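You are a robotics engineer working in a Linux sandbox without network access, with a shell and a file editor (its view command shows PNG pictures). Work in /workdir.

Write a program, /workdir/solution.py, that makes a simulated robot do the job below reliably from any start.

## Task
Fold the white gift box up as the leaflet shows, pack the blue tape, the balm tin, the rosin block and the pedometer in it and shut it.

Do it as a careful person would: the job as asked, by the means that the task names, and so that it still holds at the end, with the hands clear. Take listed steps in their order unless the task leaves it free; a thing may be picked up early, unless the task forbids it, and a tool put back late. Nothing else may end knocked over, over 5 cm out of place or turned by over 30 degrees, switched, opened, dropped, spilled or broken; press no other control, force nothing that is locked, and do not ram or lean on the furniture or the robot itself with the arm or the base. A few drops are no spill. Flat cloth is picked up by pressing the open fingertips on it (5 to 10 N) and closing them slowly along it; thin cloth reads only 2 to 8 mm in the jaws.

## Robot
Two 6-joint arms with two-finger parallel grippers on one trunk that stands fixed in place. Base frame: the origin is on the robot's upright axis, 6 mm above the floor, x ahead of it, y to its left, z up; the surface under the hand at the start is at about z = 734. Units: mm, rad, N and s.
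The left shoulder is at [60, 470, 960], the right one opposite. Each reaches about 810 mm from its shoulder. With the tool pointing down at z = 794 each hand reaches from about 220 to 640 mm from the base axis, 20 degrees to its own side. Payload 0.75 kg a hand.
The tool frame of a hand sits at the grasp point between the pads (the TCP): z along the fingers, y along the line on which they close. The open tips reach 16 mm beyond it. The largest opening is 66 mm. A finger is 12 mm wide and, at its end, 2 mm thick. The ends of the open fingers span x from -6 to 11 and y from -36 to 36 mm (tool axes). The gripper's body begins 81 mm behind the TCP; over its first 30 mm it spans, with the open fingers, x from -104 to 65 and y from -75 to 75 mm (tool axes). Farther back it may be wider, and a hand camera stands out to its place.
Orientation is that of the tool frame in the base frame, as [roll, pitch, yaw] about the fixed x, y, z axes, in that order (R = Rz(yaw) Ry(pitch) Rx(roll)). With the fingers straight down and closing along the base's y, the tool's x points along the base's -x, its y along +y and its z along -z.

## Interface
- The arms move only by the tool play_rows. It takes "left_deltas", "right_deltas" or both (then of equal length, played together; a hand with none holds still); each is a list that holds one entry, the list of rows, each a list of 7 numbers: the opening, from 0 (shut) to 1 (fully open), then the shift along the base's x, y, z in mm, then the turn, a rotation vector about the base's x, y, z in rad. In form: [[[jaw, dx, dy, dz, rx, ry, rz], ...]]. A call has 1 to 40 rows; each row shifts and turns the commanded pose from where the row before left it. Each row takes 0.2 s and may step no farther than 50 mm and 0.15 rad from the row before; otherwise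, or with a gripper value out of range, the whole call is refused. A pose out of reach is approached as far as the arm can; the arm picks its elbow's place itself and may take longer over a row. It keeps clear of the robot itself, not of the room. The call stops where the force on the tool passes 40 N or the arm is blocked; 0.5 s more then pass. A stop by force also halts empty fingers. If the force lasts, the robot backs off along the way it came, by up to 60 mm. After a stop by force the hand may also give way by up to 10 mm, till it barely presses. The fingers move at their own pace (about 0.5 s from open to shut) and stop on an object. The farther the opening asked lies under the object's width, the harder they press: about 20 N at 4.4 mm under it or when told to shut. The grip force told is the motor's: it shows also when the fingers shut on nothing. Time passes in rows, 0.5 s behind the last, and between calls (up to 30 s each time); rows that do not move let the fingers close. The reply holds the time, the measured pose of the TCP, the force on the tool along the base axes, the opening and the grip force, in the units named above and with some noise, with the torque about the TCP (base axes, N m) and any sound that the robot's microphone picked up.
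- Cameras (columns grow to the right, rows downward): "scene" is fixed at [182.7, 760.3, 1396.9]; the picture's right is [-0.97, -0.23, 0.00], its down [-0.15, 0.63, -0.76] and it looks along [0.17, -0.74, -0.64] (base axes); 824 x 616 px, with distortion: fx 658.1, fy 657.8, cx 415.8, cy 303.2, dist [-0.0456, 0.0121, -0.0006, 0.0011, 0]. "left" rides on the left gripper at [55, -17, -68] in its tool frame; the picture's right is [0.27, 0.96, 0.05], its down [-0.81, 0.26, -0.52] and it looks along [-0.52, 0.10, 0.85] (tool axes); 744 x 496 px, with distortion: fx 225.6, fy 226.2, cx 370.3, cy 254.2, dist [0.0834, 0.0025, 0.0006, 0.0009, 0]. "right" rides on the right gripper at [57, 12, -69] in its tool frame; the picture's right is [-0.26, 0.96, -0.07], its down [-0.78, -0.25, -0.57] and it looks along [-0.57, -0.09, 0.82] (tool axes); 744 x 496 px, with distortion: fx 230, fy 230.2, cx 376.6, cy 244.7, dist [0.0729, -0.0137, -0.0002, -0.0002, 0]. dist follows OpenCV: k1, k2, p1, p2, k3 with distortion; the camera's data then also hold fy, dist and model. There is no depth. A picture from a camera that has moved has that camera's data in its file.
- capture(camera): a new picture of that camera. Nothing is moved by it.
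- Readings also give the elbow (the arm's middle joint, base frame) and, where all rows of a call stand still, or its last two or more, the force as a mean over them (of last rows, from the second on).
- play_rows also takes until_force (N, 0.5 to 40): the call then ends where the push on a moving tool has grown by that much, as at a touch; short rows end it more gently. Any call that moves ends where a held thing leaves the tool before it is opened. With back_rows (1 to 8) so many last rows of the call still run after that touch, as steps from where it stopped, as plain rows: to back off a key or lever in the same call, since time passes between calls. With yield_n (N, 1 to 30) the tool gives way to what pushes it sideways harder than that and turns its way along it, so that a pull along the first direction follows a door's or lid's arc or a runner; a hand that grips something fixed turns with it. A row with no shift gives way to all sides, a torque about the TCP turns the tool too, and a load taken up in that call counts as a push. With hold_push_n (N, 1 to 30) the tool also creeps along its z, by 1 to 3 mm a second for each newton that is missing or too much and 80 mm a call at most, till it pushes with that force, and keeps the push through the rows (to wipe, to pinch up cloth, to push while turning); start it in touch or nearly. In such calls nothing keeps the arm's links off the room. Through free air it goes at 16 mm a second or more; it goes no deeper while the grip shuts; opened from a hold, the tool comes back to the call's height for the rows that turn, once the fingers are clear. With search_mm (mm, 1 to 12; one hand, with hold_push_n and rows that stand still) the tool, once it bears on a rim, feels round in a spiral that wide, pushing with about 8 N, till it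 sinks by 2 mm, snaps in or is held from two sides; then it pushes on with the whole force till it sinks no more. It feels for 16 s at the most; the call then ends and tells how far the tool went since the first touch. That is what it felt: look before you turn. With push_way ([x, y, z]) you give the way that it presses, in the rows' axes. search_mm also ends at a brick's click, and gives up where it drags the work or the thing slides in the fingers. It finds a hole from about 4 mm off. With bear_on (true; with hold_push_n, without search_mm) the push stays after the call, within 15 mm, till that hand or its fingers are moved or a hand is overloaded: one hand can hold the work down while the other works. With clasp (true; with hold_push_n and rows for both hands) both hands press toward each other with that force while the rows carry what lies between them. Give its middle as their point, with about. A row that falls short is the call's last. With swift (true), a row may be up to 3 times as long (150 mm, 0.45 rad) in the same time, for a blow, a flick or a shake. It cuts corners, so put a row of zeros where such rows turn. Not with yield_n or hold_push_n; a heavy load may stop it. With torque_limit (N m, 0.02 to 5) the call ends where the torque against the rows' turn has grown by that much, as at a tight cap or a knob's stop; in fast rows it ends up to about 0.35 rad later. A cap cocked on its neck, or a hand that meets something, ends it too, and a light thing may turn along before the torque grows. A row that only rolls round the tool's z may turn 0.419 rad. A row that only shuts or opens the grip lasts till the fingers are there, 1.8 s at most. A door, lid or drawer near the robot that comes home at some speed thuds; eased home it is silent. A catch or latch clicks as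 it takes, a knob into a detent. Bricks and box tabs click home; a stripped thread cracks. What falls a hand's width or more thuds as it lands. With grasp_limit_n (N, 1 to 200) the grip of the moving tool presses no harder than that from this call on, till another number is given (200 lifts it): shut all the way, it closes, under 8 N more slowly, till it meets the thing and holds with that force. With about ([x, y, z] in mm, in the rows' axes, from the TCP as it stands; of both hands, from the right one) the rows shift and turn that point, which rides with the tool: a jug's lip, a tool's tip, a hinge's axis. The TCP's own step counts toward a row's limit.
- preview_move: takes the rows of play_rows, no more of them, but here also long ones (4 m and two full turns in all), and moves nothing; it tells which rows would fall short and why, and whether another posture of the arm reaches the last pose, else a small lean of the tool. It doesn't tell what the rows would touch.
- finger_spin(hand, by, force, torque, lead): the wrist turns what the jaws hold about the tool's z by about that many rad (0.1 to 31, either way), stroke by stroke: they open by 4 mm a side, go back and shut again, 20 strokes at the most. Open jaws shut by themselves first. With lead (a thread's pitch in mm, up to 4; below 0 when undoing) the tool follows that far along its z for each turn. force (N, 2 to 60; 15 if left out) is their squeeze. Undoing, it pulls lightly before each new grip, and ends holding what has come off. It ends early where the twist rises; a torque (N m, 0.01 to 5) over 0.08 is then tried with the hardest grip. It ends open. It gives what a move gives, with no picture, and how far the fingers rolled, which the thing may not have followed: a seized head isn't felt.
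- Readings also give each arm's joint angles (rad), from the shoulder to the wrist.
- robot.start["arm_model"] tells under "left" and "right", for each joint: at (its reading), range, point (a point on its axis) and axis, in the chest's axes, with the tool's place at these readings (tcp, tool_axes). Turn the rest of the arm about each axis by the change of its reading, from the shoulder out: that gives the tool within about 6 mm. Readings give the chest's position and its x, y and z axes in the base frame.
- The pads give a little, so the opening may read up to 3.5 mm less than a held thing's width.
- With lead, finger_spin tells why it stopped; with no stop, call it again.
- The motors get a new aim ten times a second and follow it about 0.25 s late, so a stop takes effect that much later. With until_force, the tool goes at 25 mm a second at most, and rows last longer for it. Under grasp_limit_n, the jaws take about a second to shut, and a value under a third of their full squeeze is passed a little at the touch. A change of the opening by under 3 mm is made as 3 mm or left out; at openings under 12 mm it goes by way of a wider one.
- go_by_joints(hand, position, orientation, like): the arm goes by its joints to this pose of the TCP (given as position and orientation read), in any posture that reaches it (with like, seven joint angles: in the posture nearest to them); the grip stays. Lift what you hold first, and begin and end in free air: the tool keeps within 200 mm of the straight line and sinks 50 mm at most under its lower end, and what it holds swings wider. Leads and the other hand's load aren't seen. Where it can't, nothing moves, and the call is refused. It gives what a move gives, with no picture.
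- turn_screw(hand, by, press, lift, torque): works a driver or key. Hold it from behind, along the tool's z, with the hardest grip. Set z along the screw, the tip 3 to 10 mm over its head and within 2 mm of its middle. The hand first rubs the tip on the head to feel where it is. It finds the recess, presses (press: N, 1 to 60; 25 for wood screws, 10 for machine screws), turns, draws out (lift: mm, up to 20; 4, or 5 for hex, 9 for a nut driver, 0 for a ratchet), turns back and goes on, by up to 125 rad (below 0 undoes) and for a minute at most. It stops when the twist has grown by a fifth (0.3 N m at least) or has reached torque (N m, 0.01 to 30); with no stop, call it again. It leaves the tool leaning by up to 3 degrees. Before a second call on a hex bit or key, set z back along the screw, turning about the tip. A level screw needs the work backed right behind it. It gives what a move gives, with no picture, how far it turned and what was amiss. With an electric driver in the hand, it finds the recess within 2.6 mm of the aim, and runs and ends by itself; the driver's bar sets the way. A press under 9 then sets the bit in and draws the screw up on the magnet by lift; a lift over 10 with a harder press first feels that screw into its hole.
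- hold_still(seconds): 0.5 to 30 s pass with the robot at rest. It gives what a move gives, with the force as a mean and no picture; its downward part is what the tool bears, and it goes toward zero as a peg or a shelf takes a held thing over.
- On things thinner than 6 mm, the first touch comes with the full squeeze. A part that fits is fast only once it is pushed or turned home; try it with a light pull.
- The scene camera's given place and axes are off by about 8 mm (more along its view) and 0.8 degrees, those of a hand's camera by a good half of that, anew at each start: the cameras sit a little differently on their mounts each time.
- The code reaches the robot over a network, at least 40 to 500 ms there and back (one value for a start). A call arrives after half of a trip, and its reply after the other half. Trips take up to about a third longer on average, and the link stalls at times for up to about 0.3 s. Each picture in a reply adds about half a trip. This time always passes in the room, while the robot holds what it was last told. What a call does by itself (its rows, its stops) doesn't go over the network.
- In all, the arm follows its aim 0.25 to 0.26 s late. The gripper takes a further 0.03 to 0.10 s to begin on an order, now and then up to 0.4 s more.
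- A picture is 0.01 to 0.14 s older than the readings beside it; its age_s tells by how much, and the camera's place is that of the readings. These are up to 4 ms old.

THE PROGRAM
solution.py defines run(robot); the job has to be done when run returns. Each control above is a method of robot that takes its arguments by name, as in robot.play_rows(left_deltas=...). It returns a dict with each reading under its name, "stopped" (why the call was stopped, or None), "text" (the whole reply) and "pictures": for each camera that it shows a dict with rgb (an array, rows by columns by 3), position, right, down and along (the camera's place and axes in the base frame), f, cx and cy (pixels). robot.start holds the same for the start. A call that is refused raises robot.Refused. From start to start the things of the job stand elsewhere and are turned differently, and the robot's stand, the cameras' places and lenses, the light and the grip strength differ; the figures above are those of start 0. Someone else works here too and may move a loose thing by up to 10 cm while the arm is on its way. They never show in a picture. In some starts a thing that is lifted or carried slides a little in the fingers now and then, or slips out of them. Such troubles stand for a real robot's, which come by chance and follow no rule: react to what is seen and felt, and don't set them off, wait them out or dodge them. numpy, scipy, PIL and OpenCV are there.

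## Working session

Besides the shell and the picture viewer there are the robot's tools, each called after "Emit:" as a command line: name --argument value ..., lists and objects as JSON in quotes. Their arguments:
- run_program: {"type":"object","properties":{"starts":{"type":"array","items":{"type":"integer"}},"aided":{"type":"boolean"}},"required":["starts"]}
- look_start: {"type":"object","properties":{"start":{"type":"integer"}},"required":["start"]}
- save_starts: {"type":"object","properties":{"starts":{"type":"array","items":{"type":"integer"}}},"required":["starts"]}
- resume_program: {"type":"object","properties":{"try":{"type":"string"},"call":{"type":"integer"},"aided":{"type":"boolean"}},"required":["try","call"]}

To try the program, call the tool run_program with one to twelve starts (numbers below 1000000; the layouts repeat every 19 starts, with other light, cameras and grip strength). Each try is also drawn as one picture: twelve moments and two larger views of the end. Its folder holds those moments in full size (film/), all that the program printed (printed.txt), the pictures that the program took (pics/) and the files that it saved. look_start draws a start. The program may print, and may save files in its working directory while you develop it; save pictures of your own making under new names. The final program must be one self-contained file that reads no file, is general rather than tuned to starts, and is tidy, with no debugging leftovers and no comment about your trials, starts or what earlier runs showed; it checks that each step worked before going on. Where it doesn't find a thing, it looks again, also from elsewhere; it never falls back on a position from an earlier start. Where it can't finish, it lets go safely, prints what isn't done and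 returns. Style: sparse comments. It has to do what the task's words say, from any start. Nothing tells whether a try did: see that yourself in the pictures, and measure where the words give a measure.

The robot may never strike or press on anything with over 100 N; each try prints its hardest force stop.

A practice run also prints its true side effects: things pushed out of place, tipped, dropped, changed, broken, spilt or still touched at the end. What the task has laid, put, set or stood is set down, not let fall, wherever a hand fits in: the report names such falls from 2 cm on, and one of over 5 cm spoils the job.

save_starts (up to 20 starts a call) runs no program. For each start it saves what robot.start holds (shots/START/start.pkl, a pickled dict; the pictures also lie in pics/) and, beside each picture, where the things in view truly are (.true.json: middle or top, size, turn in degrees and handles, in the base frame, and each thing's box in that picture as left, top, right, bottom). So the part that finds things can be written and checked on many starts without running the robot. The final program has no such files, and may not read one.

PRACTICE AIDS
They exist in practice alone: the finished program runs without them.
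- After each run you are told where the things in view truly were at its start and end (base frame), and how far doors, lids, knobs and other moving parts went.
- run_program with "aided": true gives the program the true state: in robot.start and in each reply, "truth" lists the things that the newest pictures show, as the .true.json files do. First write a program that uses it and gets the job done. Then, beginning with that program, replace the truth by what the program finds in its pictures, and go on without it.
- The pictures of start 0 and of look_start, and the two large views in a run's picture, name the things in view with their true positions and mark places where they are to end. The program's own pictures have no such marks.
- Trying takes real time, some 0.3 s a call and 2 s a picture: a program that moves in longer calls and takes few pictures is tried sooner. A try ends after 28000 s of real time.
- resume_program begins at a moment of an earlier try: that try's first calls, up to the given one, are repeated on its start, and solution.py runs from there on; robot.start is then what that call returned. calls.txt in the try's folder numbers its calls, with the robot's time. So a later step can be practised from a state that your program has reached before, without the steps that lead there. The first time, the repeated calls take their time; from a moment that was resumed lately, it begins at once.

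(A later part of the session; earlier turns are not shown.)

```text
truly, at the end (base frame, mm): white gift box inside top [431.0, 121.0, 752.0], turned 18.0 degrees; white gift box back wall middle [404.0, 203.0, 774.0], turned to 87.5 degrees (shut 90.0, open 0.0); white gift box right back ear middle [457.0, 215.0, 774.0], turned to 89.4 degrees (shut 90.0, open 0.0); white gift box lid middle [429.0, 126.0, 795.0], turned to 94.8 degrees (shut 90.0, open 0.0); white gift box left side middle [354.0, 94.0, 774.0], turned to 90.6 degrees (shut 90.0, open 0.0); gift goods tray middle [445.0, -140.0, 754.0], turned -142.0 degrees; white gift box right lid wing middle [504.0, 148.0, 776.0], turned to 88.0 degrees (shut 90.0, open 0.0); white gift box right side middle [509.0, 144.0, 774.0], turned to 90.2 degrees (shut 90.0, open 0.0); white gift box wall top middle [457.0, 40.0, 799.0], turned to 79.7 degrees (shut 90.0, open 0.0); white gift box lid flap middle [454.0, 48.0, 772.0], turned to 84.8 degrees (shut 90.0, open 0.0); white gift box inner wall middle [456.0, 43.0, 776.0], turned to 99.3 degrees (shut 90.0, open 0.0); white gift box front wall middle [458.0, 37.0, 774.0], turned to 89.5 degrees (shut 90.0, open 0.0)
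truly, parts that move: white gift box left front ear turns from 90 (shut) to 0 (open) degrees: -0 at the start, -28.7 to 147.3 on the way, 89.6 at the end; white gift box left side turns from 90 (shut) to 0 (open) degrees: 0 at the start, 0 to 146.9 on the way, 90.6 at the end; white gift box inner wall turns from 90 (shut) to 0 (open) degrees: 0 at the start, 0 to 110.2 on the way, 99.3 at the end; white gift box front wall turns from 90 (shut) to 0 (open) degrees: -0 at the start, -0 to 90.6 on the way, 89.5 at the end; white gift box wall top turns from 90 (shut) to 0 (open) degrees: -0 at the start, -0.1 to 97.7 on the way, 79.7 at the end; white gift box left back ear turns from 90 (shut) to 0 (open) degrees: 0 at the start, -28.6 to 147.6 on the way, 89.5 at the end; white gift box right front ear turns from 90 (shut) to 0 (open) degrees: -0 at the start, -25.5 to 145.5 on the way, 89.6 at the end; white gift box back wall turns from 90 (shut) to 0 (open) degrees: -0 at the start, -2 to 90.5 on the way, 87.5 at the end
[392,120,8 c26.9] [402,90,8 c6.7] pinch holds(12.8) holds holds holds [426,84,7 c49.8] holds [412,126,1 c1.5] holds start [435,118,4 c0.7] holds [411,90,3 c0.7] holds start fold fold fold fold strai strai start roll [420,55,9 c2.9] pinch fold fold [412,47,9 c2.0] raise(2.0) [390,45,20 c0.7] pinch bend [418,41,27 c0.5] pinch bend bend trans trans !#786 the balm tin is not in the fingers! trans trans trans [439,119,18 c0.7] pinch pinch closi DONE

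start 30: the program ran to its end; ended at 1981 s after 762 calls; force stops 0; side effects: none; picture: runs/068_start30/film.png
truly, at the start (base frame, mm): white gift box middle [322.0, 103.0, 732.0], turned -19.0 degrees; blue tape middle [344.0, -268.0, 744.0], turned 24.0 degrees; white gift box inside top [322.0, 105.0, 733.0], turned -19.0 degrees; balm tin middle [399.0, -328.0, 744.0], turned 137.0 degrees; rosin block middle [465.0, -250.0, 744.0], turned 156.0 degrees; pedometer middle [404.0, -202.0, 743.0], turned 104.0 degrees; gift goods tray middle [405.0, -258.0, 735.0], turned -32.0 degrees; white gift box front wall middle [285.0, -1.0, 732.0], turned to -0.0 degrees (shut 90.0, open 0.0); white gift box wall top middle [276.0, -27.0, 732.0], turned to -0.0 degrees (shut 90.0, open 0.0); white gift box inner wall middle [267.0, -52.0, 732.0], turned to 0.0 degrees (shut 90.0, open 0.0); white gift box left front ear middle [185.0, 32.0, 732.0], turned to -0.0 degrees (shut 90.0, open 0.0); white gift box left side middle [222.0, 138.0, 732.0], turned to 0.0 degrees (shut 90.0, open 0.0); white gift box right front ear middle [384.0, -38.0, 732.0], turned to -0.0 degrees (shut 90.0, open 0.0); white gift box right side middle [421.0, 68.0, 732.0], turned to 0.0 degrees (shut 90.0, open 0.0); white gift box back wall middle [358.0, 208.0, 732.0], turned to -0.0 degrees (shut 90.0, open 0.0); white gift box left back ear middle [259.0, 242.0, 732.0], turned to 0.0 degrees (shut 90.0, open 0.0)
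truly, at the end (base frame, mm): white gift box inside top [424.0, 4.0, 733.0], turned 19.0 degrees; gift goods tray middle [405.0, -258.0, 735.0], turned -32.0 degrees; white gift box back wall middle [396.0, 86.0, 756.0], turned to 87.5 degrees (shut 90.0, open 0.0); white gift box wall top middle [451.0, -76.0, 781.0], turned to 79.6 degrees (shut 90.0, open 0.0); white gift box right back ear middle [449.0, 99.0, 756.0], turned to 89.6 degrees (shut 90.0, open 0.0); white gift box front wall middle [452.0, -79.0, 756.0], turned to 89.5 degrees (shut 90.0, open 0.0); white gift box inner wall middle [450.0, -73.0, 758.0], turned to 99.4 degrees (shut 90.0, open 0.0); white gift box left side middle [347.0, -24.0, 756.0], turned to 90.2 degrees (shut 90.0, open 0.0); white gift box left lid wing middle [349.0, -18.0, 758.0], turned to 88.6 degrees (shut 90.0, open 0.0); white gift box lid middle [422.0, 9.0, 777.0], turned to 94.8 degrees (shut 90.0, open 0.0); white gift box right front ear middle [501.0, -59.0, 756.0], turned to 89.6 degrees (shut 90.0, open 0.0); white gift box right lid wing middle [496.0, 32.0, 758.0], turned to 88.8 degrees (shut 90.0, open 0.0); white gift box right side middle [501.0, 29.0, 756.0], turned to 89.6 degrees (shut 90.0, open 0.0)
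truly, parts that move: white gift box front wall turns from 90 (shut) to 0 (open) degrees: -0 at the start, -0 to 90.6 on the way, 89.5 at the end; white gift box wall top turns from 90 (shut) to 0 (open) degrees: -0 at the start, -0.1 to 98 on the way, 79.6 at the end; white gift box inner wall turns from 90 (shut) to 0 (open) degrees: 0 at the start, 0 to 107.9 on the way, 99.4 at the end; white gift box left front ear turns from 90 (shut) to 0 (open) degrees: -0 at the start, -27.8 to 145.1 on the way, 89.6 at the end; white gift box left side turns from 90 (shut) to 0 (open) degrees: 0 at the start, 0 to 146 on the way, 90.2 at the end; white gift box right front ear turns from 90 (shut) to 0 (open) degrees: -0 at the start, -27.5 to 151.4 on the way, 89.6 at the end; white gift box right side turns from 90 (shut) to 0 (open) degrees: 0 at the start, 0 to 146 on the way, 89.6 at the end; white gift box back wall turns from 90 (shut) to 0 (open) degrees: -0 at the start, -2 to 90.5 on the way, 87.5 at the end
[382,90,8 c2.8] [382,90,8 c2.8] holds start start [404,126,7 c0.8] holds fold fold fold [365,95,8 c0.6] holds fold strai strai start roll [440,25,6 c3.2] pinch fold fold [439,14,9 c2.2] raise(2.3) [390,15,20 c0.5] pinch bend [417,10,30 c1.0] pinch bend bend trans trans trans trans [426,3,19 c0.9] pinch closi DONE

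start 31: the program ran to its end; ended at 2054 s after 759 calls; force stops 0; side effects: none; picture: runs/068_start31/film.png
truly, at the start (base frame, mm): white gift box middle [347.0, 205.0, 746.0], turned 7.0 degrees; blue tape middle [417.0, -108.0, 759.0], turned 106.0 degrees; white gift box inside top [347.0, 207.0, 748.0], turned 7.0 degrees; balm tin middle [498.0, -173.0, 759.0], turned 44.0 degrees; rosin block middle [375.0, -151.0, 759.0], turned -125.0 degrees; pedometer middle [416.0, -216.0, 758.0], turned 23.0 degrees; white gift box front wall middle [360.0, 95.0, 746.0], turned to -0.0 degrees (shut 90.0, open 0.0); white gift box wall top middle [364.0, 68.0, 746.0], turned to -0.0 degrees (shut 90.0, open 0.0); white gift box inner wall middle [367.0, 41.0, 746.0], turned to 0.0 degrees (shut 90.0, open 0.0); white gift box left front ear middle [256.0, 81.0, 746.0], turned to -0.0 degrees (shut 90.0, open 0.0); white gift box left side middle [243.0, 193.0, 746.0], turned to 0.0 degrees (shut 90.0, open 0.0); white gift box right front ear middle [465.0, 105.0, 746.0], turned to -0.0 degrees (shut 90.0, open 0.0); white gift box right side middle [452.0, 217.0, 746.0], turned to 0.0 degrees (shut 90.0, open 0.0); white gift box back wall middle [335.0, 315.0, 746.0], turned to -0.0 degrees (shut 90.0, open 0.0); white gift box left back ear middle [230.0, 302.0, 746.0], turned to 0.0 degrees (shut 90.0, open 0.0); white gift box right back ear middle [439.0, 327.0, 746.0], turned to 0.0 degrees (shut 90.0, open 0.0)
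truly, at the end (base frame, mm): white gift box inside top [391.0, 66.0, 748.0], turned 17.0 degrees; white gift box back wall middle [365.0, 148.0, 770.0], turned to 87.5 degrees (shut 90.0, open 0.0); white gift box right back ear middle [419.0, 161.0, 770.0], turned to 89.6 degrees (shut 90.0, open 0.0); gift goods tray middle [423.0, -156.0, 750.0], turned 120.0 degrees; white gift box lid middle [389.0, 72.0, 791.0], turned to 94.8 degrees (shut 90.0, open 0.0); white gift box right lid wing middle [464.0, 92.0, 772.0], turned to 88.4 degrees (shut 90.0, open 0.0); white gift box right side middle [469.0, 89.0, 770.0], turned to 89.6 degrees (shut 90.0, open 0.0); white gift box left lid wing middle [316.0, 46.0, 772.0], turned to 89.1 degrees (shut 90.0, open 0.0); white gift box left side middle [313.0, 41.0, 770.0], turned to 89.9 degrees (shut 90.0, open 0.0); white gift box wall top middle [416.0, -15.0, 795.0], turned to 79.8 degrees (shut 90.0, open 0.0); white gift box front wall middle [417.0, -18.0, 770.0], turned to 89.5 degrees (shut 90.0, open 0.0); white gift box inner wall middle [415.0, -11.0, 772.0], turned to 99.2 degrees (shut 90.0, open 0.0); gift box leaflet middle [711.0, 310.0, 877.0], turned -95.0 degrees
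truly, parts that move: white gift box front wall turns from 90 (shut) to 0 (open) degrees: -0 at the start, -0 to 90.5 on the way, 89.5 at the end; white gift box wall top turns from 90 (shut) to 0 (open) degrees: -0 at the start, -0.1 to 98 on the way, 79.8 at the end; white gift box inner wall turns from 90 (shut) to 0 (open) degrees: 0 at the start, 0 to 110.9 on the way, 99.2 at the end; white gift box left front ear turns from 90 (shut) to 0 (open) degrees: -0 at the start, -50.6 to 146.4 on the way, 89.6 at the end; white gift box left side turns from 90 (shut) to 0 (open) degrees: 0 at the start, 0 to 152.2 on the way, 89.9 at the end; white gift box right front ear turns from 90 (shut) to 0 (open) degrees: -0 at the start, -27.9 to 149.8 on the way, 89.6 at the end; white gift box right side turns from 90 (shut) to 0 (open) degrees: 0 at the start, 0 to 146.5 on the way, 89.6 at the end; white gift box back wall turns from 90 (shut) to 0 (open) degrees: -0 at the start, -2 to 90.5 on the way, 87.5 at the end
[392,120,8 c15.9] [382,80,11 c2.1] pinch holds start start fold fold fold [359,84,3 c0.2] holds fold strai start roll [430,45,9 c3.1] pinch fold fold [429,30,11 c2.1] raise(2.1) [390,15,20 c0.4] pinch bend bend bend trans trans trans trans [387,66,17 c0.3] pinch pinch closi DONE

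start 32: the program ran to its end; ended at 1368 s after 525 calls; force stops 2, the hardest at 40 N; side effects: none; picture: runs/068_start32/film.png
truly, at the start (base frame, mm): white gift box middle [374.0, 42.0, 740.0], turned -40.0 degrees; blue tape middle [428.0, -214.0, 753.0], turned 57.0 degrees; white gift box inside top [375.0, 43.0, 742.0], turned -40.0 degrees; balm tin middle [511.0, -215.0, 753.0], turned 97.0 degrees; rosin block middle [507.0, -334.0, 753.0], turned 21.0 degrees; pedometer middle [428.0, -292.0, 752.0], turned -141.0 degrees; gift goods tray middle [471.0, -269.0, 744.0], turned 171.0 degrees; white gift box front wall middle [303.0, -44.0, 740.0], turned to -0.0 degrees (shut 90.0, open 0.0); white gift box wall top middle [286.0, -65.0, 740.0], turned to -0.0 degrees (shut 90.0, open 0.0); white gift box left front ear middle [221.0, 23.0, 740.0], turned to -0.0 degrees (shut 90.0, open 0.0); white gift box inner wall middle [269.0, -85.0, 740.0], turned to 0.0 degrees (shut 90.0, open 0.0); white gift box left side middle [293.0, 109.0, 740.0], turned to 0.0 degrees (shut 90.0, open 0.0); white gift box right front ear middle [383.0, -112.0, 740.0], turned to -0.0 degrees (shut 90.0, open 0.0); white gift box right side middle [455.0, -26.0, 740.0], turned to 0.0 degrees (shut 90.0, open 0.0); white gift box back wall middle [445.0, 127.0, 740.0], turned to -0.0 degrees (shut 90.0, open 0.0); white gift box left back ear middle [363.0, 194.0, 740.0], turned to 0.0 degrees (shut 90.0, open 0.0)
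truly, at the end (base frame, mm): white gift box middle [378.0, 80.0, 740.0], turned 13.0 degrees; blue tape middle [428.0, -214.0, 753.0], turned 57.0 degrees; white gift box inside top [378.0, 82.0, 742.0], turned 13.0 degrees; balm tin middle [511.0, -215.0, 753.0], turned 97.0 degrees; rosin block middle [507.0, -334.0, 753.0], turned 21.0 degrees; pedometer middle [428.0, -292.0, 752.0], turned -141.0 degrees; white gift box inner wall middle [408.0, -52.0, 783.0], turned to -1.3 degrees (shut 90.0, open 0.0); white gift box left front ear middle [346.0, -18.0, 764.0], turned to 79.3 degrees (shut 90.0, open 0.0); white gift box wall top middle [408.0, -50.0, 756.0], turned to 71.1 degrees (shut 90.0, open 0.0); white gift box front wall middle [403.0, -27.0, 746.0], turned to 14.7 degrees (shut 90.0, open 0.0); white gift box left side middle [299.0, 62.0, 764.0], turned to 89.5 degrees (shut 90.0, open 0.0); white gift box right front ear middle [449.0, 10.0, 766.0], turned to 87.7 degrees (shut 90.0, open 0.0); white gift box right back ear middle [441.0, 207.0, 764.0], turned to -12.9 degrees (shut 90.0, open 0.0); white gift box right side middle [459.0, 99.0, 764.0], turned to 87.1 degrees (shut 90.0, open 0.0); white gift box back wall middle [354.0, 188.0, 740.0], turned to -0.0 degrees (shut 90.0, open 0.0); white gift box right lid wing middle [423.0, 316.0, 741.0], turned to 1.2 degrees (shut 90.0, open 0.0)
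truly, parts that move: white gift box front wall turns from 90 (shut) to 0 (open) degrees: -0 at the start, -0 to 90.8 on the way, 14.7 at the end; white gift box wall top turns from 90 (shut) to 0 (open) degrees: -0 at the start, -0.1 to 133 on the way, 71.1 at the end; white gift box left front ear turns from 90 (shut) to 0 (open) degrees: -0 at the start, -51.6 to 155.1 on the way, 79.3 at the end; white gift box inner wall turns from 90 (shut) to 0 (open) degrees: 0 at the start, -2.4 to 11.8 on the way, -1.3 at the end; white gift box left side turns from 90 (shut) to 0 (open) degrees: 0 at the start, 0 to 152.5 on the way, 89.5 at the end; white gift box right front ear turns from 90 (shut) to 0 (open) degrees: -0 at the start, -27.9 to 150.2 on the way, 87.7 at the end; white gift box right side turns from 90 (shut) to 0 (open) degrees: 0 at the start, 0 to 146.5 on the way, 87.1 at the end; white gift box back wall turns from 90 (shut) to 0 (open) degrees: -0 at the start, -1.8 to 8.3 on the way, -0 at the end
[382,80,11 c2.4] [382,80,11 c2.4] holds holds start start fold fold fold fold strai start roll !#357 a move was cut short (stopped in row 19 (right hand): the force on the tool! roll !#379 a move was cut short (stopped in row 2 (right hand): the force on the tool ! fold strai strai [376,71,13 c0.8] holds roll roll FAIL #525 fold_front:1829>fold:1821 Failed('the inner would not fold')

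start 33: the program ran to its end; ended at 1928 s after 699 calls; force stops 0; side effects: none; picture: runs/068_start33/film.png
truly, at the start (base frame, mm): white gift box middle [406.0, 88.0, 745.0], turned 27.0 degrees; blue tape middle [366.0, -247.0, 758.0], turned -18.0 degrees; white gift box inside top [406.0, 89.0, 747.0], turned 27.0 degrees; balm tin middle [431.0, -277.0, 758.0], turned 97.0 degrees; rosin block middle [359.0, -170.0, 758.0], turned 177.0 degrees; pedometer middle [447.0, -179.0, 757.0], turned 75.0 degrees; white gift box left side middle [312.0, 40.0, 745.0], turned to 0.0 degrees (shut 90.0, open 0.0); gift goods tray middle [404.0, -224.0, 749.0], turned 1.0 degrees; white gift box left back ear middle [263.0, 139.0, 745.0], turned to 0.0 degrees (shut 90.0, open 0.0); white gift box back wall middle [357.0, 187.0, 745.0], turned to -0.0 degrees (shut 90.0, open 0.0); white gift box left front ear middle [363.0, -60.0, 745.0], turned to -0.0 degrees (shut 90.0, open 0.0); white gift box front wall middle [456.0, -11.0, 745.0], turned to -0.0 degrees (shut 90.0, open 0.0); white gift box wall top middle [469.0, -36.0, 745.0], turned to -0.0 degrees (shut 90.0, open 0.0); white gift box right side middle [501.0, 135.0, 745.0], turned to 0.0 degrees (shut 90.0, open 0.0); white gift box right back ear middle [451.0, 234.0, 745.0], turned to 0.0 degrees (shut 90.0, open 0.0); white gift box inner wall middle [481.0, -60.0, 745.0], turned to 0.0 degrees (shut 90.0, open 0.0)
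truly, at the end (base frame, mm): white gift box middle [388.0, 10.0, 745.0], turned 19.0 degrees; blue tape middle [366.0, -247.0, 758.0], turned -18.0 degrees; white gift box inside top [388.0, 12.0, 747.0], turned 19.0 degrees; balm tin middle [431.0, -277.0, 758.0], turned 97.0 degrees; rosin block middle [359.0, -170.0, 758.0], turned 177.0 degrees; pedometer middle [447.0, -179.0, 757.0], turned 75.0 degrees; white gift box lid flap middle [301.0, 258.0, 876.0], turned to 60.9 degrees (shut 90.0, open 0.0); white gift box right lid wing middle [398.0, 215.0, 828.0], turned to 88.0 degrees (shut 90.0, open 0.0); white gift box lid middle [322.0, 197.0, 811.0], turned to 10.8 degrees (shut 90.0, open 0.0); white gift box left lid wing middle [252.0, 164.0, 828.0], turned to 88.9 degrees (shut 90.0, open 0.0); white gift box left side middle [312.0, -17.0, 770.0], turned to 90.6 degrees (shut 90.0, open 0.0); white gift box left back ear middle [309.0, 72.0, 769.0], turned to 85.7 degrees (shut 90.0, open 0.0); white gift box right back ear middle [412.0, 108.0, 770.0], turned to 87.5 degrees (shut 90.0, open 0.0); white gift box wall top middle [416.0, -69.0, 794.0], turned to 80.3 degrees (shut 90.0, open 0.0); white gift box left front ear middle [367.0, -86.0, 769.0], turned to 89.6 degrees (shut 90.0, open 0.0); white gift box back wall middle [352.0, 113.0, 755.0], turned to 23.6 degrees (shut 90.0, open 0.0)
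truly, parts that move: white gift box left side turns from 90 (shut) to 0 (open) degrees: 0 at the start, 0 to 146.6 on the way, 90.6 at the end; white gift box left back ear turns from 90 (shut) to 0 (open) degrees: 0 at the start, -27.9 to 146.1 on the way, 85.7 at the end; white gift box back wall turns from 90 (shut) to 0 (open) degrees: -0 at the start, -2 to 90.5 on the way, 23.6 at the end; white gift box left front ear turns from 90 (shut) to 0 (open) degrees: -0 at the start, -27.9 to 146 on the way, 89.6 at the end; white gift box front wall turns from 90 (shut) to 0 (open) degrees: -0 at the start, -0 to 90.6 on the way, 89.5 at the end; white gift box wall top turns from 90 (shut) to 0 (open) degrees: -0 at the start, -0.1 to 98 on the way, 80.3 at the end; white gift box right side turns from 90 (shut) to 0 (open) degrees: 0 at the start, 0 to 143.4 on the way, 88.7 at the end; white gift box right back ear turns from 90 (shut) to 0 (open) degrees: 0 at the start, -20.3 to 149.3 on the way, 87.5 at the end
[382,90,11 c2.4] [382,80,11 c2.2] holds start start fold fold [399,83,6 c0.7] holds holds holds fold fold strai strai start roll [430,35,9 c3.0] pinch fold fold [431,22,11 c2.1] raise(2.2) [390,15,20 c0.5] pinch bend bend bend trans !#622 the rosin block has moved! trans !#644 the rosin block has moved! trans !#666 the rosin block has moved! trans !#688 the rosin block has moved! FAIL #699 pack:1911 Failed('the rosin block could not be laid in the box')

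start 35: the program ran to its end; ended at 1980 s after 732 calls; force stops 0; side effects: none; picture: runs/068_start35/film.png
truly, at the start (base frame, mm): white gift box middle [373.0, 19.0, 751.0], turned -16.0 degrees; blue tape middle [407.0, -366.0, 763.0], turned -71.0 degrees; white gift box inside top [373.0, 21.0, 752.0], turned -16.0 degrees; balm tin middle [418.0, -294.0, 763.0], turned -102.0 degrees; rosin block middle [310.0, -330.0, 763.0], turned -42.0 degrees; pedometer middle [323.0, -406.0, 762.0], turned -145.0 degrees; white gift box left front ear middle [241.0, -61.0, 751.0], turned to -0.0 degrees (shut 90.0, open 0.0); white gift box front wall middle [343.0, -88.0, 751.0], turned to -0.0 degrees (shut 90.0, open 0.0); white gift box wall top middle [335.0, -114.0, 751.0], turned to -0.0 degrees (shut 90.0, open 0.0); white gift box left side middle [271.0, 48.0, 751.0], turned to 0.0 degrees (shut 90.0, open 0.0); white gift box inner wall middle [328.0, -140.0, 751.0], turned to 0.0 degrees (shut 90.0, open 0.0); white gift box right front ear middle [444.0, -118.0, 751.0], turned to -0.0 degrees (shut 90.0, open 0.0); white gift box right side middle [475.0, -10.0, 751.0], turned to 0.0 degrees (shut 90.0, open 0.0); white gift box left back ear middle [301.0, 154.0, 751.0], turned to 0.0 degrees (shut 90.0, open 0.0); white gift box back wall middle [403.0, 126.0, 751.0], turned to -0.0 degrees (shut 90.0, open 0.0); gift goods tray middle [369.0, -348.0, 754.0], turned 104.0 degrees
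truly, at the end (base frame, mm): white gift box inside top [436.0, 25.0, 752.0], turned 18.0 degrees; gift goods tray middle [369.0, -348.0, 754.0], turned 104.0 degrees; white gift box back wall middle [409.0, 107.0, 775.0], turned to 87.5 degrees (shut 90.0, open 0.0); white gift box right back ear middle [462.0, 120.0, 775.0], turned to 89.4 degrees (shut 90.0, open 0.0); white gift box wall top middle [463.0, -56.0, 799.0], turned to 80.2 degrees (shut 90.0, open 0.0); white gift box front wall middle [464.0, -59.0, 775.0], turned to 89.5 degrees (shut 90.0, open 0.0); white gift box lid middle [434.0, 30.0, 795.0], turned to 94.8 degrees (shut 90.0, open 0.0); white gift box inner wall middle [462.0, -52.0, 776.0], turned to 98.8 degrees (shut 90.0, open 0.0); white gift box lid flap middle [460.0, -48.0, 773.0], turned to 84.9 degrees (shut 90.0, open 0.0); white gift box left side middle [359.0, -2.0, 775.0], turned to 89.9 degrees (shut 90.0, open 0.0); white gift box left lid wing middle [361.0, 4.0, 777.0], turned to 87.8 degrees (shut 90.0, open 0.0); white gift box right lid wing middle [509.0, 52.0, 777.0], turned to 87.8 degrees (shut 90.0, open 0.0); white gift box right side middle [514.0, 49.0, 775.0], turned to 89.6 degrees (shut 90.0, open 0.0); gift box leaflet middle [713.0, -178.0, 882.0], turned -99.0 degrees
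truly, parts that move: white gift box left front ear turns from 90 (shut) to 0 (open) degrees: -0 at the start, -27.9 to 144.2 on the way, 89.6 at the end; white gift box front wall turns from 90 (shut) to 0 (open) degrees: -0 at the start, -0 to 90.6 on the way, 89.5 at the end; white gift box wall top turns from 90 (shut) to 0 (open) degrees: -0 at the start, -0.1 to 97.9 on the way, 80.2 at the end; white gift box left side turns from 90 (shut) to 0 (open) degrees: 0 at the start, 0 to 146.6 on the way, 89.9 at the end; white gift box inner wall turns from 90 (shut) to 0 (open) degrees: 0 at the start, 0 to 110 on the way, 98.8 at the end; white gift box right front ear turns from 90 (shut) to 0 (open) degrees: -0 at the start, -27.9 to 149.4 on the way, 89.6 at the end; white gift box right side turns from 90 (shut) to 0 (open) degrees: 0 at the start, 0 to 146.1 on the way, 89.6 at the end; white gift box left back ear turns from 90 (shut) to 0 (open) degrees: 0 at the start, -27.9 to 148.8 on the way, 89.4 at the end
[392,90,8 c2.1] [392,90,8 c2.1] holds start start fold(1.8) fold fold fold strai strai start roll [420,35,6 c3.0] pinch fold fold [420,25,9 c2.2] raise(2.3) [390,45,20 c0.8] pinch bend [416,38,28 c0.6] pinch bend bend trans trans trans trans [437,22,18 c0.6] pinch closi DONE

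start 37: the program ran to its end; ended at 2087 s after 808 calls; force stops 0; side effects: none; picture: runs/068_start37/film.png
truly, at the start (base frame, mm): white gift box middle [476.0, 126.0, 737.0], turned -3.0 degrees; blue tape middle [497.0, -283.0, 750.0], turned -49.0 degrees; white gift box inside top [476.0, 128.0, 739.0], turned -3.0 degrees; balm tin middle [439.0, -265.0, 750.0], turned -167.0 degrees; rosin block middle [499.0, -138.0, 750.0], turned -109.0 degrees; pedometer middle [578.0, -207.0, 749.0], turned -117.0 degrees; white gift box left side middle [370.0, 132.0, 737.0], turned to 0.0 degrees (shut 90.0, open 0.0); white gift box left front ear middle [364.0, 20.0, 737.0], turned to -0.0 degrees (shut 90.0, open 0.0); white gift box left back ear middle [376.0, 242.0, 737.0], turned to 0.0 degrees (shut 90.0, open 0.0); white gift box front wall middle [470.0, 16.0, 737.0], turned to -0.0 degrees (shut 90.0, open 0.0); white gift box wall top middle [468.0, -12.0, 737.0], turned to -0.0 degrees (shut 90.0, open 0.0); white gift box inner wall middle [467.0, -38.0, 737.0], turned to 0.0 degrees (shut 90.0, open 0.0); white gift box back wall middle [482.0, 237.0, 737.0], turned to -0.0 degrees (shut 90.0, open 0.0); white gift box right side middle [581.0, 121.0, 737.0], turned to 0.0 degrees (shut 90.0, open 0.0); white gift box right front ear middle [575.0, 8.0, 737.0], turned to -0.0 degrees (shut 90.0, open 0.0); white gift box left lid wing middle [392.0, 351.0, 737.0], turned to 0.0 degrees (shut 90.0, open 0.0)
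truly, at the end (base frame, mm): white gift box inside top [421.0, 4.0, 739.0], turned 21.0 degrees; gift goods tray middle [508.0, -230.0, 741.0], turned -27.0 degrees; white gift box back wall middle [390.0, 85.0, 761.0], turned to 87.5 degrees (shut 90.0, open 0.0); white gift box wall top middle [451.0, -75.0, 786.0], turned to 80.1 degrees (shut 90.0, open 0.0); white gift box front wall middle [452.0, -78.0, 761.0], turned to 89.5 degrees (shut 90.0, open 0.0); white gift box inner wall middle [450.0, -72.0, 763.0], turned to 99.0 degrees (shut 90.0, open 0.0); white gift box lid flap middle [448.0, -67.0, 759.0], turned to 84.8 degrees (shut 90.0, open 0.0); white gift box left side middle [345.0, -26.0, 761.0], turned to 90.0 degrees (shut 90.0, open 0.0); white gift box left lid wing middle [347.0, -21.0, 763.0], turned to 88.5 degrees (shut 90.0, open 0.0); white gift box lid middle [419.0, 9.0, 782.0], turned to 94.8 degrees (shut 90.0, open 0.0); white gift box right side middle [497.0, 32.0, 761.0], turned to 89.6 degrees (shut 90.0, open 0.0)
truly, parts that move: white gift box left side turns from 90 (shut) to 0 (open) degrees: 0 at the start, 0 to 146.5 on the way, 90 at the end; white gift box left front ear turns from 90 (shut) to 0 (open) degrees: -0 at the start, -27.9 to 145.4 on the way, 89.6 at the end; white gift box left back ear turns from 90 (shut) to 0 (open) degrees: 0 at the start, -27.9 to 146.9 on the way, 89.4 at the end; white gift box front wall turns from 90 (shut) to 0 (open) degrees: -0 at the start, -0 to 90.6 on the way, 89.5 at the end; white gift box wall top turns from 90 (shut) to 0 (open) degrees: -0 at the start, -0.1 to 98.1 on the way, 80.1 at the end; white gift box inner wall turns from 90 (shut) to 0 (open) degrees: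 0 at the start, 0 to 110.5 on the way, 99 at the end; white gift box back wall turns from 90 (shut) to 0 (open) degrees: -0 at the start, -2 to 90.5 on the way, 87.5 at the end; white gift box right side turns from 90 (shut) to 0 (open) degrees: 0 at the start, 0 to 145.9 on the way, 89.6 at the end
[382,90,-1 c11.9] [402,90,8 c7.0] pinch holds [415,138,3 c1.1] holds start start fold fold fold [394,101,5 c0.7] holds fold strai strai start roll [430,35,6 c3.2] pinch fold fold [428,20,9 c2.2] raise(2.3) [390,15,20 c0.5] pinch bend bend bend trans trans trans trans [414,1,20 c0.8] pinch pinch closi DONE
```

```bash
cd /workdir; grep -v "^#[0-9]*       " runs/068_start22/log.txt | cut -c1-220 | head -70
```

```text
#0 ######## find_blank
#1 ######## map_table
#33 ===== touch cost 0.00 | l j1 0.33 room 89 [0,50,0,(0,0)]
#44 calibrated left True 1.5 14 [  2.7  -8.    8.2  -5.9 -33.9 -17.5] [4.2 1.8 9.3] z 740.8 rms 0.53 [[461.2  99.3   0.1]]
#44 ===== touch cost 0.00 | r j1 0.18 room 89 [-40,-160,0,(0,0)]
#55 calibrated right True 1.5 14 [-22.1  -4.5  -1.6  54.3  -3.6  52. ] [ 6.7  0.7 -1.9] z 740.7 rms 0.53 [[461.2  99.4   0.1]]
#63 ######## make_room
#63 >> [402,90,8 c16.6]
#63 4s
#63 >> [402,90,8 c15.7]
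#63 5s
#67 gauge [-0.   0.9] -0.4
#67 see (461,99,6)  | err [ 4.7 -1.2] 0.0  q 479 0 534
#67 ===== holds cost 0.03 | l j2 0.40 room 89 [(0,280),0,(0,0)] | r j1 0.28 room 66 [(0,-160),0,(20,0)] | apart 306
#69   glance (461,99,6)  | err [ 4.  -1.5] 0.2  q 245 0 285
#86 see (398,90,7)  | err [ 4.5 -1.8] 0.0  q 332 3 357
#86 ######## recalibrate
#115 ===== touch cost 0.00 | l j1 0.32 room 89 [0,0,0,(0,0)]
#125 calibrated left True 1.8 27 [  0.7  -7.4   8.9  -5.5 -35.2 -19.3] [4.4 1.8 9.6] z 740.1 rms 0.54 [[460.8  98.7   0.1]
 [402.2  87.9   0.1]]
#125 ===== touch cost 0.00 | r j1 0.24 room 89 [0,-160,0,(0,0)]
#136 calibrated right True 1.8 27 [-22.5  -4.2  -0.1  54.   -3.7  52.6] [ 6.7  0.8 -2.3] z 740.2 rms 0.54 [[460.8  98.7   0.1]
 [402.2  87.9   0.1]]
#136 ######## fold_front
#141 gauge [1.  1.1] -0.4
#141 see (402,88,7) Rs=2 | err [ 3.3 -2.5] -0.0  q 327 5 351
#141 >> [425,145,-2 c4.7]
#141 0s
#141 ===== holds cost 0.03 | l j4 0.49 room 89 [(0,220),0,(0,0)] | r j1 0.24 room 66 [(-40,-110),0,(20,0)] | apart 130
#143   glance (402,88,7) Rs=2 | err [ 2.7 -2.1] 0.0  q 178 6 196
#161 see (426,147,-1) Rs=2 | err [ 2.3 -2.2] -0.0  q 411 0 463
#161 >> [428,145,2 c3.7]
#161 1s
#161 ===== holds cost 0.03 | l j4 0.58 room 89 [(0,160),0,(0,0)] | r j1 0.23 room 66 [(-40,-110),0,(20,0)] | apart 127
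#163   glance (426,147,-1)  | err [ 2.1 -2.1] 0.0  q 206 0 249
#179 see (425,147,3) Rs=2 | err [ 2.9 -2. ] 0.0  q 394 3 447
#179 >> [438,155,6 c2.1]
#179 0s
#179 ===== holds cost 0.03 | l j4 0.56 room 89 [(0,160),0,(0,0)] | r j1 0.20 room 66 [(0,-160),0,(20,0)] | apart 182
#181   glance (425,147,3)  | err [ 2.8 -2.2] 0.1  q 192 3 235
#199 see (437,164,6) Rs=2 | err [ 2.7 -2.3] 0.1  q 395 2 446
#199 ===== start_side cost 1.02 | l j1 0.04 room 89 [90,0] | r j1 0.06 room 45 [(-89,0),-90,(35,0)] | apart 69
#201   glance (437,164,6)  | err [ 2.8 -1.9] 0.2  q 182 0 191
#206   glance (434,158,6)  | err [3.5 0.7] 0.2  q 101 0 106
#226 see (430,152,7) Ls=13 Rs=3 | err [ 2.5 -2. ] 0.1  q 375 4 408
#226 >> [453,150,7 c50.0]
#226 1s
#226 ===== holds cost 0.03 | l j4 0.49 room 89 [(0,220),0,(0,0)] | r j1 0.17 room 66 [(0,-160),0,(20,0)] | apart 247
#228   glance (431,152,7) Ls=14 Rs=3 | err [ 2.2 -2. ] 0.0  q 184 4 211
#245 see (454,154,8) Ls=14 Rs=3 | err [ 2.9 -2.2] 0.1  q 428 0 462
#245 >> [457,152,8 c49.9]
#245 1s
#245 ===== start_side cost 49.94 | r j2 -0.22 room 56 [90,-25] | l j1 0.23 room 73 [(89,0),0,(20,-50)] | apart 44
#245 >> !#245 no room!
#245 trial > fold > <lambda> > _
#250 see (454,154,8) Ls=14 Rs=3 | err [ 2.8 -1.7] 0.1  q 424 0 459
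#250 >> [457,152,8 c49.9]
#250 1s
#250 ===== start_side cost 49.94 | r j2 -0.22 room 56 [90,-25] | l j1 0.32 room 66 [(89,0),0,(20,0)] | apart 21
#250 >> !#250 no room!
#250 trial > fold > <lambda> > _
#255 see (454,154,8) Ls=14 Rs=2 | err [ 3. -2.] 0.1  q 424 1 460
#255 >> [457,152,8 c49.9]
#255 1s
#255 ===== start_side cost 49.94 | r j2 -0.22 room 56 [90,-25] | l j1 0.32 room 66 [(89,0),0,(20,0)] | apart 21
#255 >> !#255 no room!
#255 trial > fold > <lambda> > _
#260 see (454,154,8) Ls=14 Rs=3 | err [ 3.  -2.1] 0.1  q 438 0 477
#260 >> [457,152,8 c49.9]
#260 1s
```

```bash
cd /workdir && cat src/42_table.py src/43_goods.py; cat tmp/s6.py
```

```text
# ---------------------------------------------------------------- the table

TRAY = vec(85, 100)
TRAY_FLOOR = 4.0
TRUNK_X, TRUNK_Z = 180, 833


def outside(P, half, radius=0.0):
    """Signed distance from a rounded rectangle around the origin."""
    d = abs(P[..., :2]) - half + radius
    return norm(np.maximum(d, 0)) + np.minimum(d.max(-1), 0) - radius


def rim(half, radius, z, spacing=4.0):
    """Points around a rounded rectangle, with the directions along it and outward."""
    turns = [(k + t) * np.pi / 2 for k in range(4) for t in np.linspace(1e-3, 1 - 1e-3, int(radius / spacing) + 2)]
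    out = np.c_[np.cos(turns), np.sin(turns)]
    corners = np.insert(np.sign(out) * (half - radius) + out * radius, 2, z, 1)
    P, along = edge_points(zip(corners, np.roll(corners, -1, 0)), spacing)
    return P, along, np.cross(along, Z)


def largest(mask):
    labels, _ = ndimage.label(mask)
    return labels == np.bincount(labels.ravel(), minlength=2)[1:].argmax() + 1


class Table:
    """A map of the table top from many pictures: where it is bare, and where the tray and the leaflet stand."""

    CELL, CORNER, SIZE = 5.0, vec(60, -700), (170, 300)

    def __init__(self, views, blank):
        self.z = blank[2, 3] - CARD / 2
        self.cells = cells = np.insert(np.moveaxis(np.indices(self.SIZE), 0, -1) * self.CELL + self.CORNER, 2, self.z, -1)
        bare, white, dark = self.census(views)
        under = cKDTree(Box(blank).balls()[:, :3]).query(cells)[0] < 22
        self.tray = self.match_tray(dark & ~under, bare, 0)
        if self.tray is not None:
            under |= outside(apply(inv(self.tray), cells), TRAY) < 14
        hull = cv2.convexHull(cv2.findNonZero(largest(bare | under).astype(np.uint8) * bare))
        top = cv2.fillConvexPoly(np.zeros(self.SIZE, np.uint8), hull, 1) > 0
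        taken = ndimage.binary_opening(top & ~bare & ~under, iterations=2)
        self.to_edge, self.to_things = self.depth(ndimage.binary_erosion(top)) + self.CELL, self.depth(~taken)
        self.leaflet = self.leaning_sheet(cells[largest(taken & white)])

    def depth(self, mask):
        return (ndimage.distance_transform_edt(mask) - ndimage.distance_transform_edt(~mask)) * self.CELL

    def read(self, field, P):
        return ndimage.map_coordinates(field, ((P[:, :2] - self.CORNER) / self.CELL).T, order=1, mode="nearest")

    def shows_in(self, view):
        """The pixels where there is nothing but the table behind the box."""
        rows, columns = np.indices(view.light.shape)[:, 4::8, 4::8]
        rays = view.rays(np.stack([columns, rows], -1))
        P = view.eye + rays * (self.z - view.eye[2]) / np.minimum(rays[:, 2:], -0.01)
        room = self.read(np.minimum(self.to_edge - 30, self.to_things), P).reshape(rows.shape)
        return cv2.resize(room, view.light.shape[::-1]) > 5

    def census(self, views):
        green, white, seen = np.zeros((3, *self.SIZE))
        for view in views:
            steep = unit(view.eye - self.cells)[..., 2] > 0.3
            lit = view.light > 0.65 * np.median(view.light[view.table])
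            green += view.at(ndimage.binary_erosion(view.table & lit), self.cells) * steep
            white += view.at(view.white & (view.light > 110), self.cells) * steep
            seen += (view.at(view.light, self.cells) > 0) * steep
        bare = ndimage.median_filter(green > 0.25 * white, 3)
        return bare, white > 0, ~bare & (white < 0.25 * seen) & (self.cells[..., 0] > TRUNK_X)

    def find_tray(self, views, near):
        bare, _, dark = self.census(views)
        return self.match_tray(dark & (norm(self.cells - near[:3, 3]) < 330) & (self.to_edge > 0), bare, heading(near))

    def match_tray(self, dark, bare, about):
        around = np.insert(np.moveaxis(np.indices((65, 65)) - 32, 0, -1) * self.CELL, 2, 0, -1)
        image, best = dark.astype(np.float32) - bare, []
        for yaw in about + rad(np.arange(-90, 90, 2)):
            d = outside(around @ rot(Z * yaw), TRAY, 12)
            inner, ring = d < 0, (d > 0) & (d < 25)
            score = cv2.filter2D(image, -1, inner / inner.sum() - ring / ring.sum())
            cell = np.unravel_index(score.argmax(), self.SIZE)
            best.append((score[cell], *(np.multiply(cell, self.CELL) + self.CORNER), self.z, yaw))
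        return level(*max(best)[1:]) if max(best)[0] > 1.3 else None

    def leaning_sheet(self, foot):
        """Balls on a sheet that leans back from the near edge of its footprint."""
        if len(foot) < 200:
            return np.zeros((0, 4))
        depths = np.array([foot @ rot(Z * yaw)[0] for yaw in rad(np.arange(-44, 45, 2))])
        depths -= np.percentile(depths, 1, axis=1)[:, None]
        depth = depths[(depths < 12).sum(1).argmax()]
        return np.insert(foot + np.outer(depth * 1.8, Z), 3, 4, 1)[depth < 160][::7]



# ---------------------------------------------------------------- the goods

class Good:
    """A thing to pack: the range of its hue, and the half sizes, corner radius and heights of its coloured part."""

    def __init__(self, name, hues, half, radius, heights, width):
        self.name, self.hues, self.half, self.radius, self.heights = name, hues, vec(*half), radius, heights
        self.width, self.round = width, radius > 10
        self.place, self.packed = None, False

    def outlines(self, view):
        hue, saturation, light = cv2.split(cv2.cvtColor(view.colour, cv2.COLOR_RGB2HSV))
        low, high = self.hues
        for least in (0.22, 0.4, 0.65):
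            mask = ((hue - low) % 360 < high - low) & (saturation > least) & (saturation * light > 24)
            mask = cv2.morphologyEx(mask.astype(np.uint8), cv2.MORPH_CLOSE, np.ones((3, 3)))
            for contour in cv2.findContours(mask, cv2.RETR_LIST, cv2.CHAIN_APPROX_NONE)[0]:
                hull = cv2.convexHull(contour)[:, 0]
                if cv2.contourArea(contour, True) < -100 and (hull > 0).all() and (hull + 1 < mask.shape[::-1]).all():
                    yield np.vstack([np.linspace(a, b, int(norm(b - a) / 2) + 1, endpoint=False)
                                     for a, b in zip(hull, np.roll(hull, 1, 0))])

    def find(self, view, z):
        """The place on the plane at height z where a patch of its colour has its outline, or None."""
        fits = [(1.4, None)]
        for outline in self.outlines(view):
            rays = view.rays(outline)
            if rays[:, 2].max() > -0.45:
                continue
            P = np.array([view.eye + rays * (z + h - view.eye[2]) / rays[:, 2:] for h in self.heights])
            middle = shift(*P.mean((0, 1))[:2], z)

            def miss(x):
                return outside(apply(inv(middle @ level(*x[:2], 0, x[2])), P), self.half, self.radius).min(0) - x[3]

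            for yaw in (0,) if self.round else (-1, 0, 1):
                x, r, _ = solve(miss, vec(0, 0, yaw, 0), vec(20, 20, 2, 0.3), 1.5, 8)
                fits.append((abs(r).mean() + abs(x[3]) / 3, middle @ level(*x[:2], 0, x[2])))
        return min(fits, key=lambda fit: fit[0])[1]

    def distance(self, P):
        return outside(apply(inv(self.place), P), self.half, self.radius) - (self.width / 2 - self.half[0])


def all_goods():
    return [Good("rosin block", (-5, 45), (22.5, 27.5), 1, (0, 10, 20), 45),
            Good("balm tin", (95, 165), (21.5, 21.5), 21.5, (20,), 49),
            Good("blue tape", (195, 240), (22.5, 22.5), 22.5, (0, 10, 20), 45),
            Good("pedometer", (250, 305), (20, 27), 4, (0, 9, 18), 40)]
exec(open('/workdir/dev/lib.py').read().replace("open(f).read() for","open(f).read().replace('        return level(*max(best)[1:]) if max','        print(max(best)); return level(*max(best)[1:]) if max') for"))
import sys
for run in sys.argv[1:]:
    class R: start=start(int(run.split('start')[1])%19)
    j=Job(R); vs=[]
    for f in sorted(glob.glob(f'/workdir/runs/{run}/pics/*.png'))[3:21]:
        d=json.load(open(f[:-3]+'json')); arm=getattr(j,f[:-4].split('_')[-1],None)
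        if arm: arm.q=arm.ik(camera_pose(d)@inv(arm.bracket))
        v=View({**d,'rgb':cv2.imread(f)[...,::-1]},arm)
        if not j.box: j.picture=lambda *a:v; j.find_blank()
        elif len(vs)<13: j.sight_blank(v)
        if arm: vs.append(v)
    t=Table(map(j.survey.calibrated,vs),j.box.place); sheet([drawmap(t)],1)
```

```bash
cd /workdir && cat dev/lib.py | cut -c1-260; ls runs/068_start22 | head -30; python3 tmp/s6.py 068_start22
```

```text
import glob, pickle, numpy as np
exec(''.join(open(f).read() for f in sorted(glob.glob('/workdir/src/*.py'))))
np.set_printoptions(precision=1,suppress=True,linewidth=200)
def start(s): return pickle.load(open(f'/workdir/shots/{s}/start.pkl','rb'))
import json
def truth(s):
    tr={}
    for f in glob.glob(f'/workdir/shots/{s}/pics/*.true.json'):
        for t in json.load(open(f))['things']: tr[t['name']]=t
    tr.setdefault('gift goods tray',dict(centre=[503,-223,tr['white gift box']['centre'][2]+4],yaw=0))
    return tr
def views(run):
    d=pickle.load(open(f'/workdir/runs/{run}/views.pkl','rb')); o=[]
    for v in d['views']:
        w=View.__new__(View); w.__dict__.update(v); w.rgb=cv2.imdecode(v['rgb'],1).astype(np.float32); w.red=w.rgb[...,0]; o.append(w)
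    return d['box'],o
def calibrated(run):
    B,vs=views(run); col={}
    for v in vs:
        a,b=(v.at(v.rgb,apply(B,BLANK[0]+BLANK[2]*o)) for o in (-8,12)); lit=(a[:,0]>1.15*b[:,0])&(b[:,1]>70)
        col.setdefault(v.name,[]).extend(zip(a[lit],b[lit]))
    for v in vs: p=np.array(col[v.name]); v.calibrate(v.camera,*np.median(p/p[...,1:2],0))
    return B,vs
def drawmap(t,extra=()):
    im=np.zeros((*t.SIZE,3),np.uint8); im[t.to_edge>0]=(90,160,90); im[t.to_things<0]=(220,220,220)
    px=lambda P:np.int32((P[:,:2]-t.CORNER)/t.CELL)[:,::-1].copy()
    if t.tray is not None: cv2.polylines(im,[px(apply(t.tray,rim(TRAY,12,0)[0]))],True,(0,255,255))
    for P in extra: cv2.polylines(im,[px(P)],True,(0,0,255))
    return im[::-1,::-1]
OUT=np.insert(np.array(HALF_OUTLINE),2,0,1); OUT=np.vstack([OUT,OUT[::-1]*(-1,1,1)])
import io, zlib, os
def load_ck(f):
    class Up(pickle.Unpickler):
        def persistent_load(s,k): return None if k=='spy' else globals()[k]
    j=Up(io.BytesIO(zlib.decompress(open(f,'rb').read()))).load()[0]; t=j.table; t.to_edge=t.depth(ndimage.binary_erosion(t.to_edge>0))+5; return j
def table_of(s):
    fs=[f for f in glob.glob('/workdir/runs/*/ck_[0-9]*.pkl') if int(f.split('start')[1].split('/')[0])%19==s%19]
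    if fs: return load_ck(max(fs)).table
    if os.path.exists(f'/workdir/runs/060_start{s}'): B,vs=calibrated(f'060_start{s}'); return Table(vs,B)
    tr=truth(s); t=Table.__new__(Table); t.z=tr['white gift box']['centre'][2]-1.5; at=lambda n:level(*tr[n]['centre'][:2],t.z,rad(tr[n]['yaw']))
    t.cells=np.insert(np.moveaxis(np.indices(t.SIZE),0,-1)*t.CELL+t.CORNER,2,t.z,-1); t.tray=at('gift goods tray'); t.to_edge=np.full(t.SIZE,99.)
    foot=outside(apply(inv(at('gift box leaflet')@shift(0,60,0)),t.cells),vec(215,132))<0 if 'gift box leaflet' in tr else outside(apply(inv(at('white gift box')@shift(362,100,0)),t.cells),vec(132,215))<0
    t.to_things=t.depth(~foot); t.leaflet=t.leaning_sheet(t.cells[foot]); return t
import functools
@functools.lru_cache(None)
def sums(run):
    f=f'/workdir/runs/{run}/sums.pkl'
    if not os.path.exists(f): pickle.dump({int(cv2.imread(p).sum()):p for p in glob.glob(f'/workdir/runs/{run}/pics/*.png')},open(f,'wb'))
    return pickle.load(open(f,'rb'))
def mkbox(d): return d and Box(d['place'],d['angles'])
def records(run):
    out=[]
    for r in pickle.load(open(f'/workdir/runs/{run}/data.pkl','rb')):
        r.update(run=run,prior=mkbox(r['prior']),true=mkbox(r['true']),est=mkbox(r['est']),kind=r['kind'].strip()); out.append(r)
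    return out
def rviews(r):
    vs=[]
    for raw,cal in r['views']:
        f=sums(r['run'])[raw['rgb']]; v=View({**raw,'rgb':cv2.imread(f)[...,::-1]}); v.calibrate(*cal); v.file=f; vs.append(v)
    return vs
SHORT={'left side':'Ls','right side':'Rs','left front ear':'Lf','right front ear':'Rf','left back ear':'Lb','right back ear':'Rb','front':'F','top':'T','inner':'I','back':'B','lid':'lid','left wing':'Lw','right wing':'Rw','flap':'flap'}
def show(b): return ' '.join(f'{s}={b.angles[n]:.0f}' for n,s in SHORT.items() if abs(b.angles[n])>1.5)
def wire(im,v,box,col,sc=1):
    for n in PANELS:
        o=np.insert(np.array(PANELS[n][3],float),2,0,1); P=np.vstack([np.linspace(a,b,8) for a,b in zip(o,np.roll(o,-1,0))])
        cv2.polylines(im,[np.int32((v.pixels(apply(box.frame(n),P))+.5)*sc*16-8)],True,col,1,cv2.LINE_AA,4)
def picture(v,sc=1):
    return cv2.resize((255*np.clip(v.colour[...,::-1]/255,0,1)**0.7).astype(np.uint8),None,fx=sc,fy=sc)
def sheet(ims,cols,out='/workdir/tmp/a.png'):
    ims=list(ims)
    while len(ims)%cols: ims.append(ims[0]*0)
    cv2.imwrite(out,np.vstack([np.hstack(ims[i:i+cols]) for i in range(0,len(ims),cols)]))
def run_view(run,f,job=None):
    job=job or load_ck(max(glob.glob(f'/workdir/runs/{run}/ck_*.pkl'),key=lambda s:int(s.split('_')[-1][:-4])))
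    f=f if '/' in f else f'/workdir/runs/{run}/pics/{f}.png'; d=json.load(open(f[:-3]+'json')); arm=getattr(job,f[:-4].split('_')[-1])
    v=View({**d,'rgb':cv2.imread(f)[...,::-1]},arm); v.q=arm.ik(camera_pose(d)@inv(arm.bracket)); return job.survey.calibrated(v)

_refine=Tracker.refine
def _r(t,*a):
    r=_refine(t,*a); t.q=tuple(map(int,r[1:])); return r
Tracker.refine=_r
calls.txt
ck_136.pkl
ck_221.pkl
ck_245.pkl
ck_250.pkl
ck_255.pkl
ck_260.pkl
data.pkl
film
film.png
log.txt
pics
printed.txt
solution.pyTraceback (most recent call last):
  File "/workdir/tmp/s6.py", line 13, in <module>
    t=Table(map(j.survey.calibrated,vs),j.box.place); sheet([drawmap(t)],1)
  File "<string>", line 711, in __init__
  File "<string>", line 738, in census
  File "<string>", line 649, in calibrated
KeyError: <__main__.Arm object at 0x7fb8caf912b0>
```

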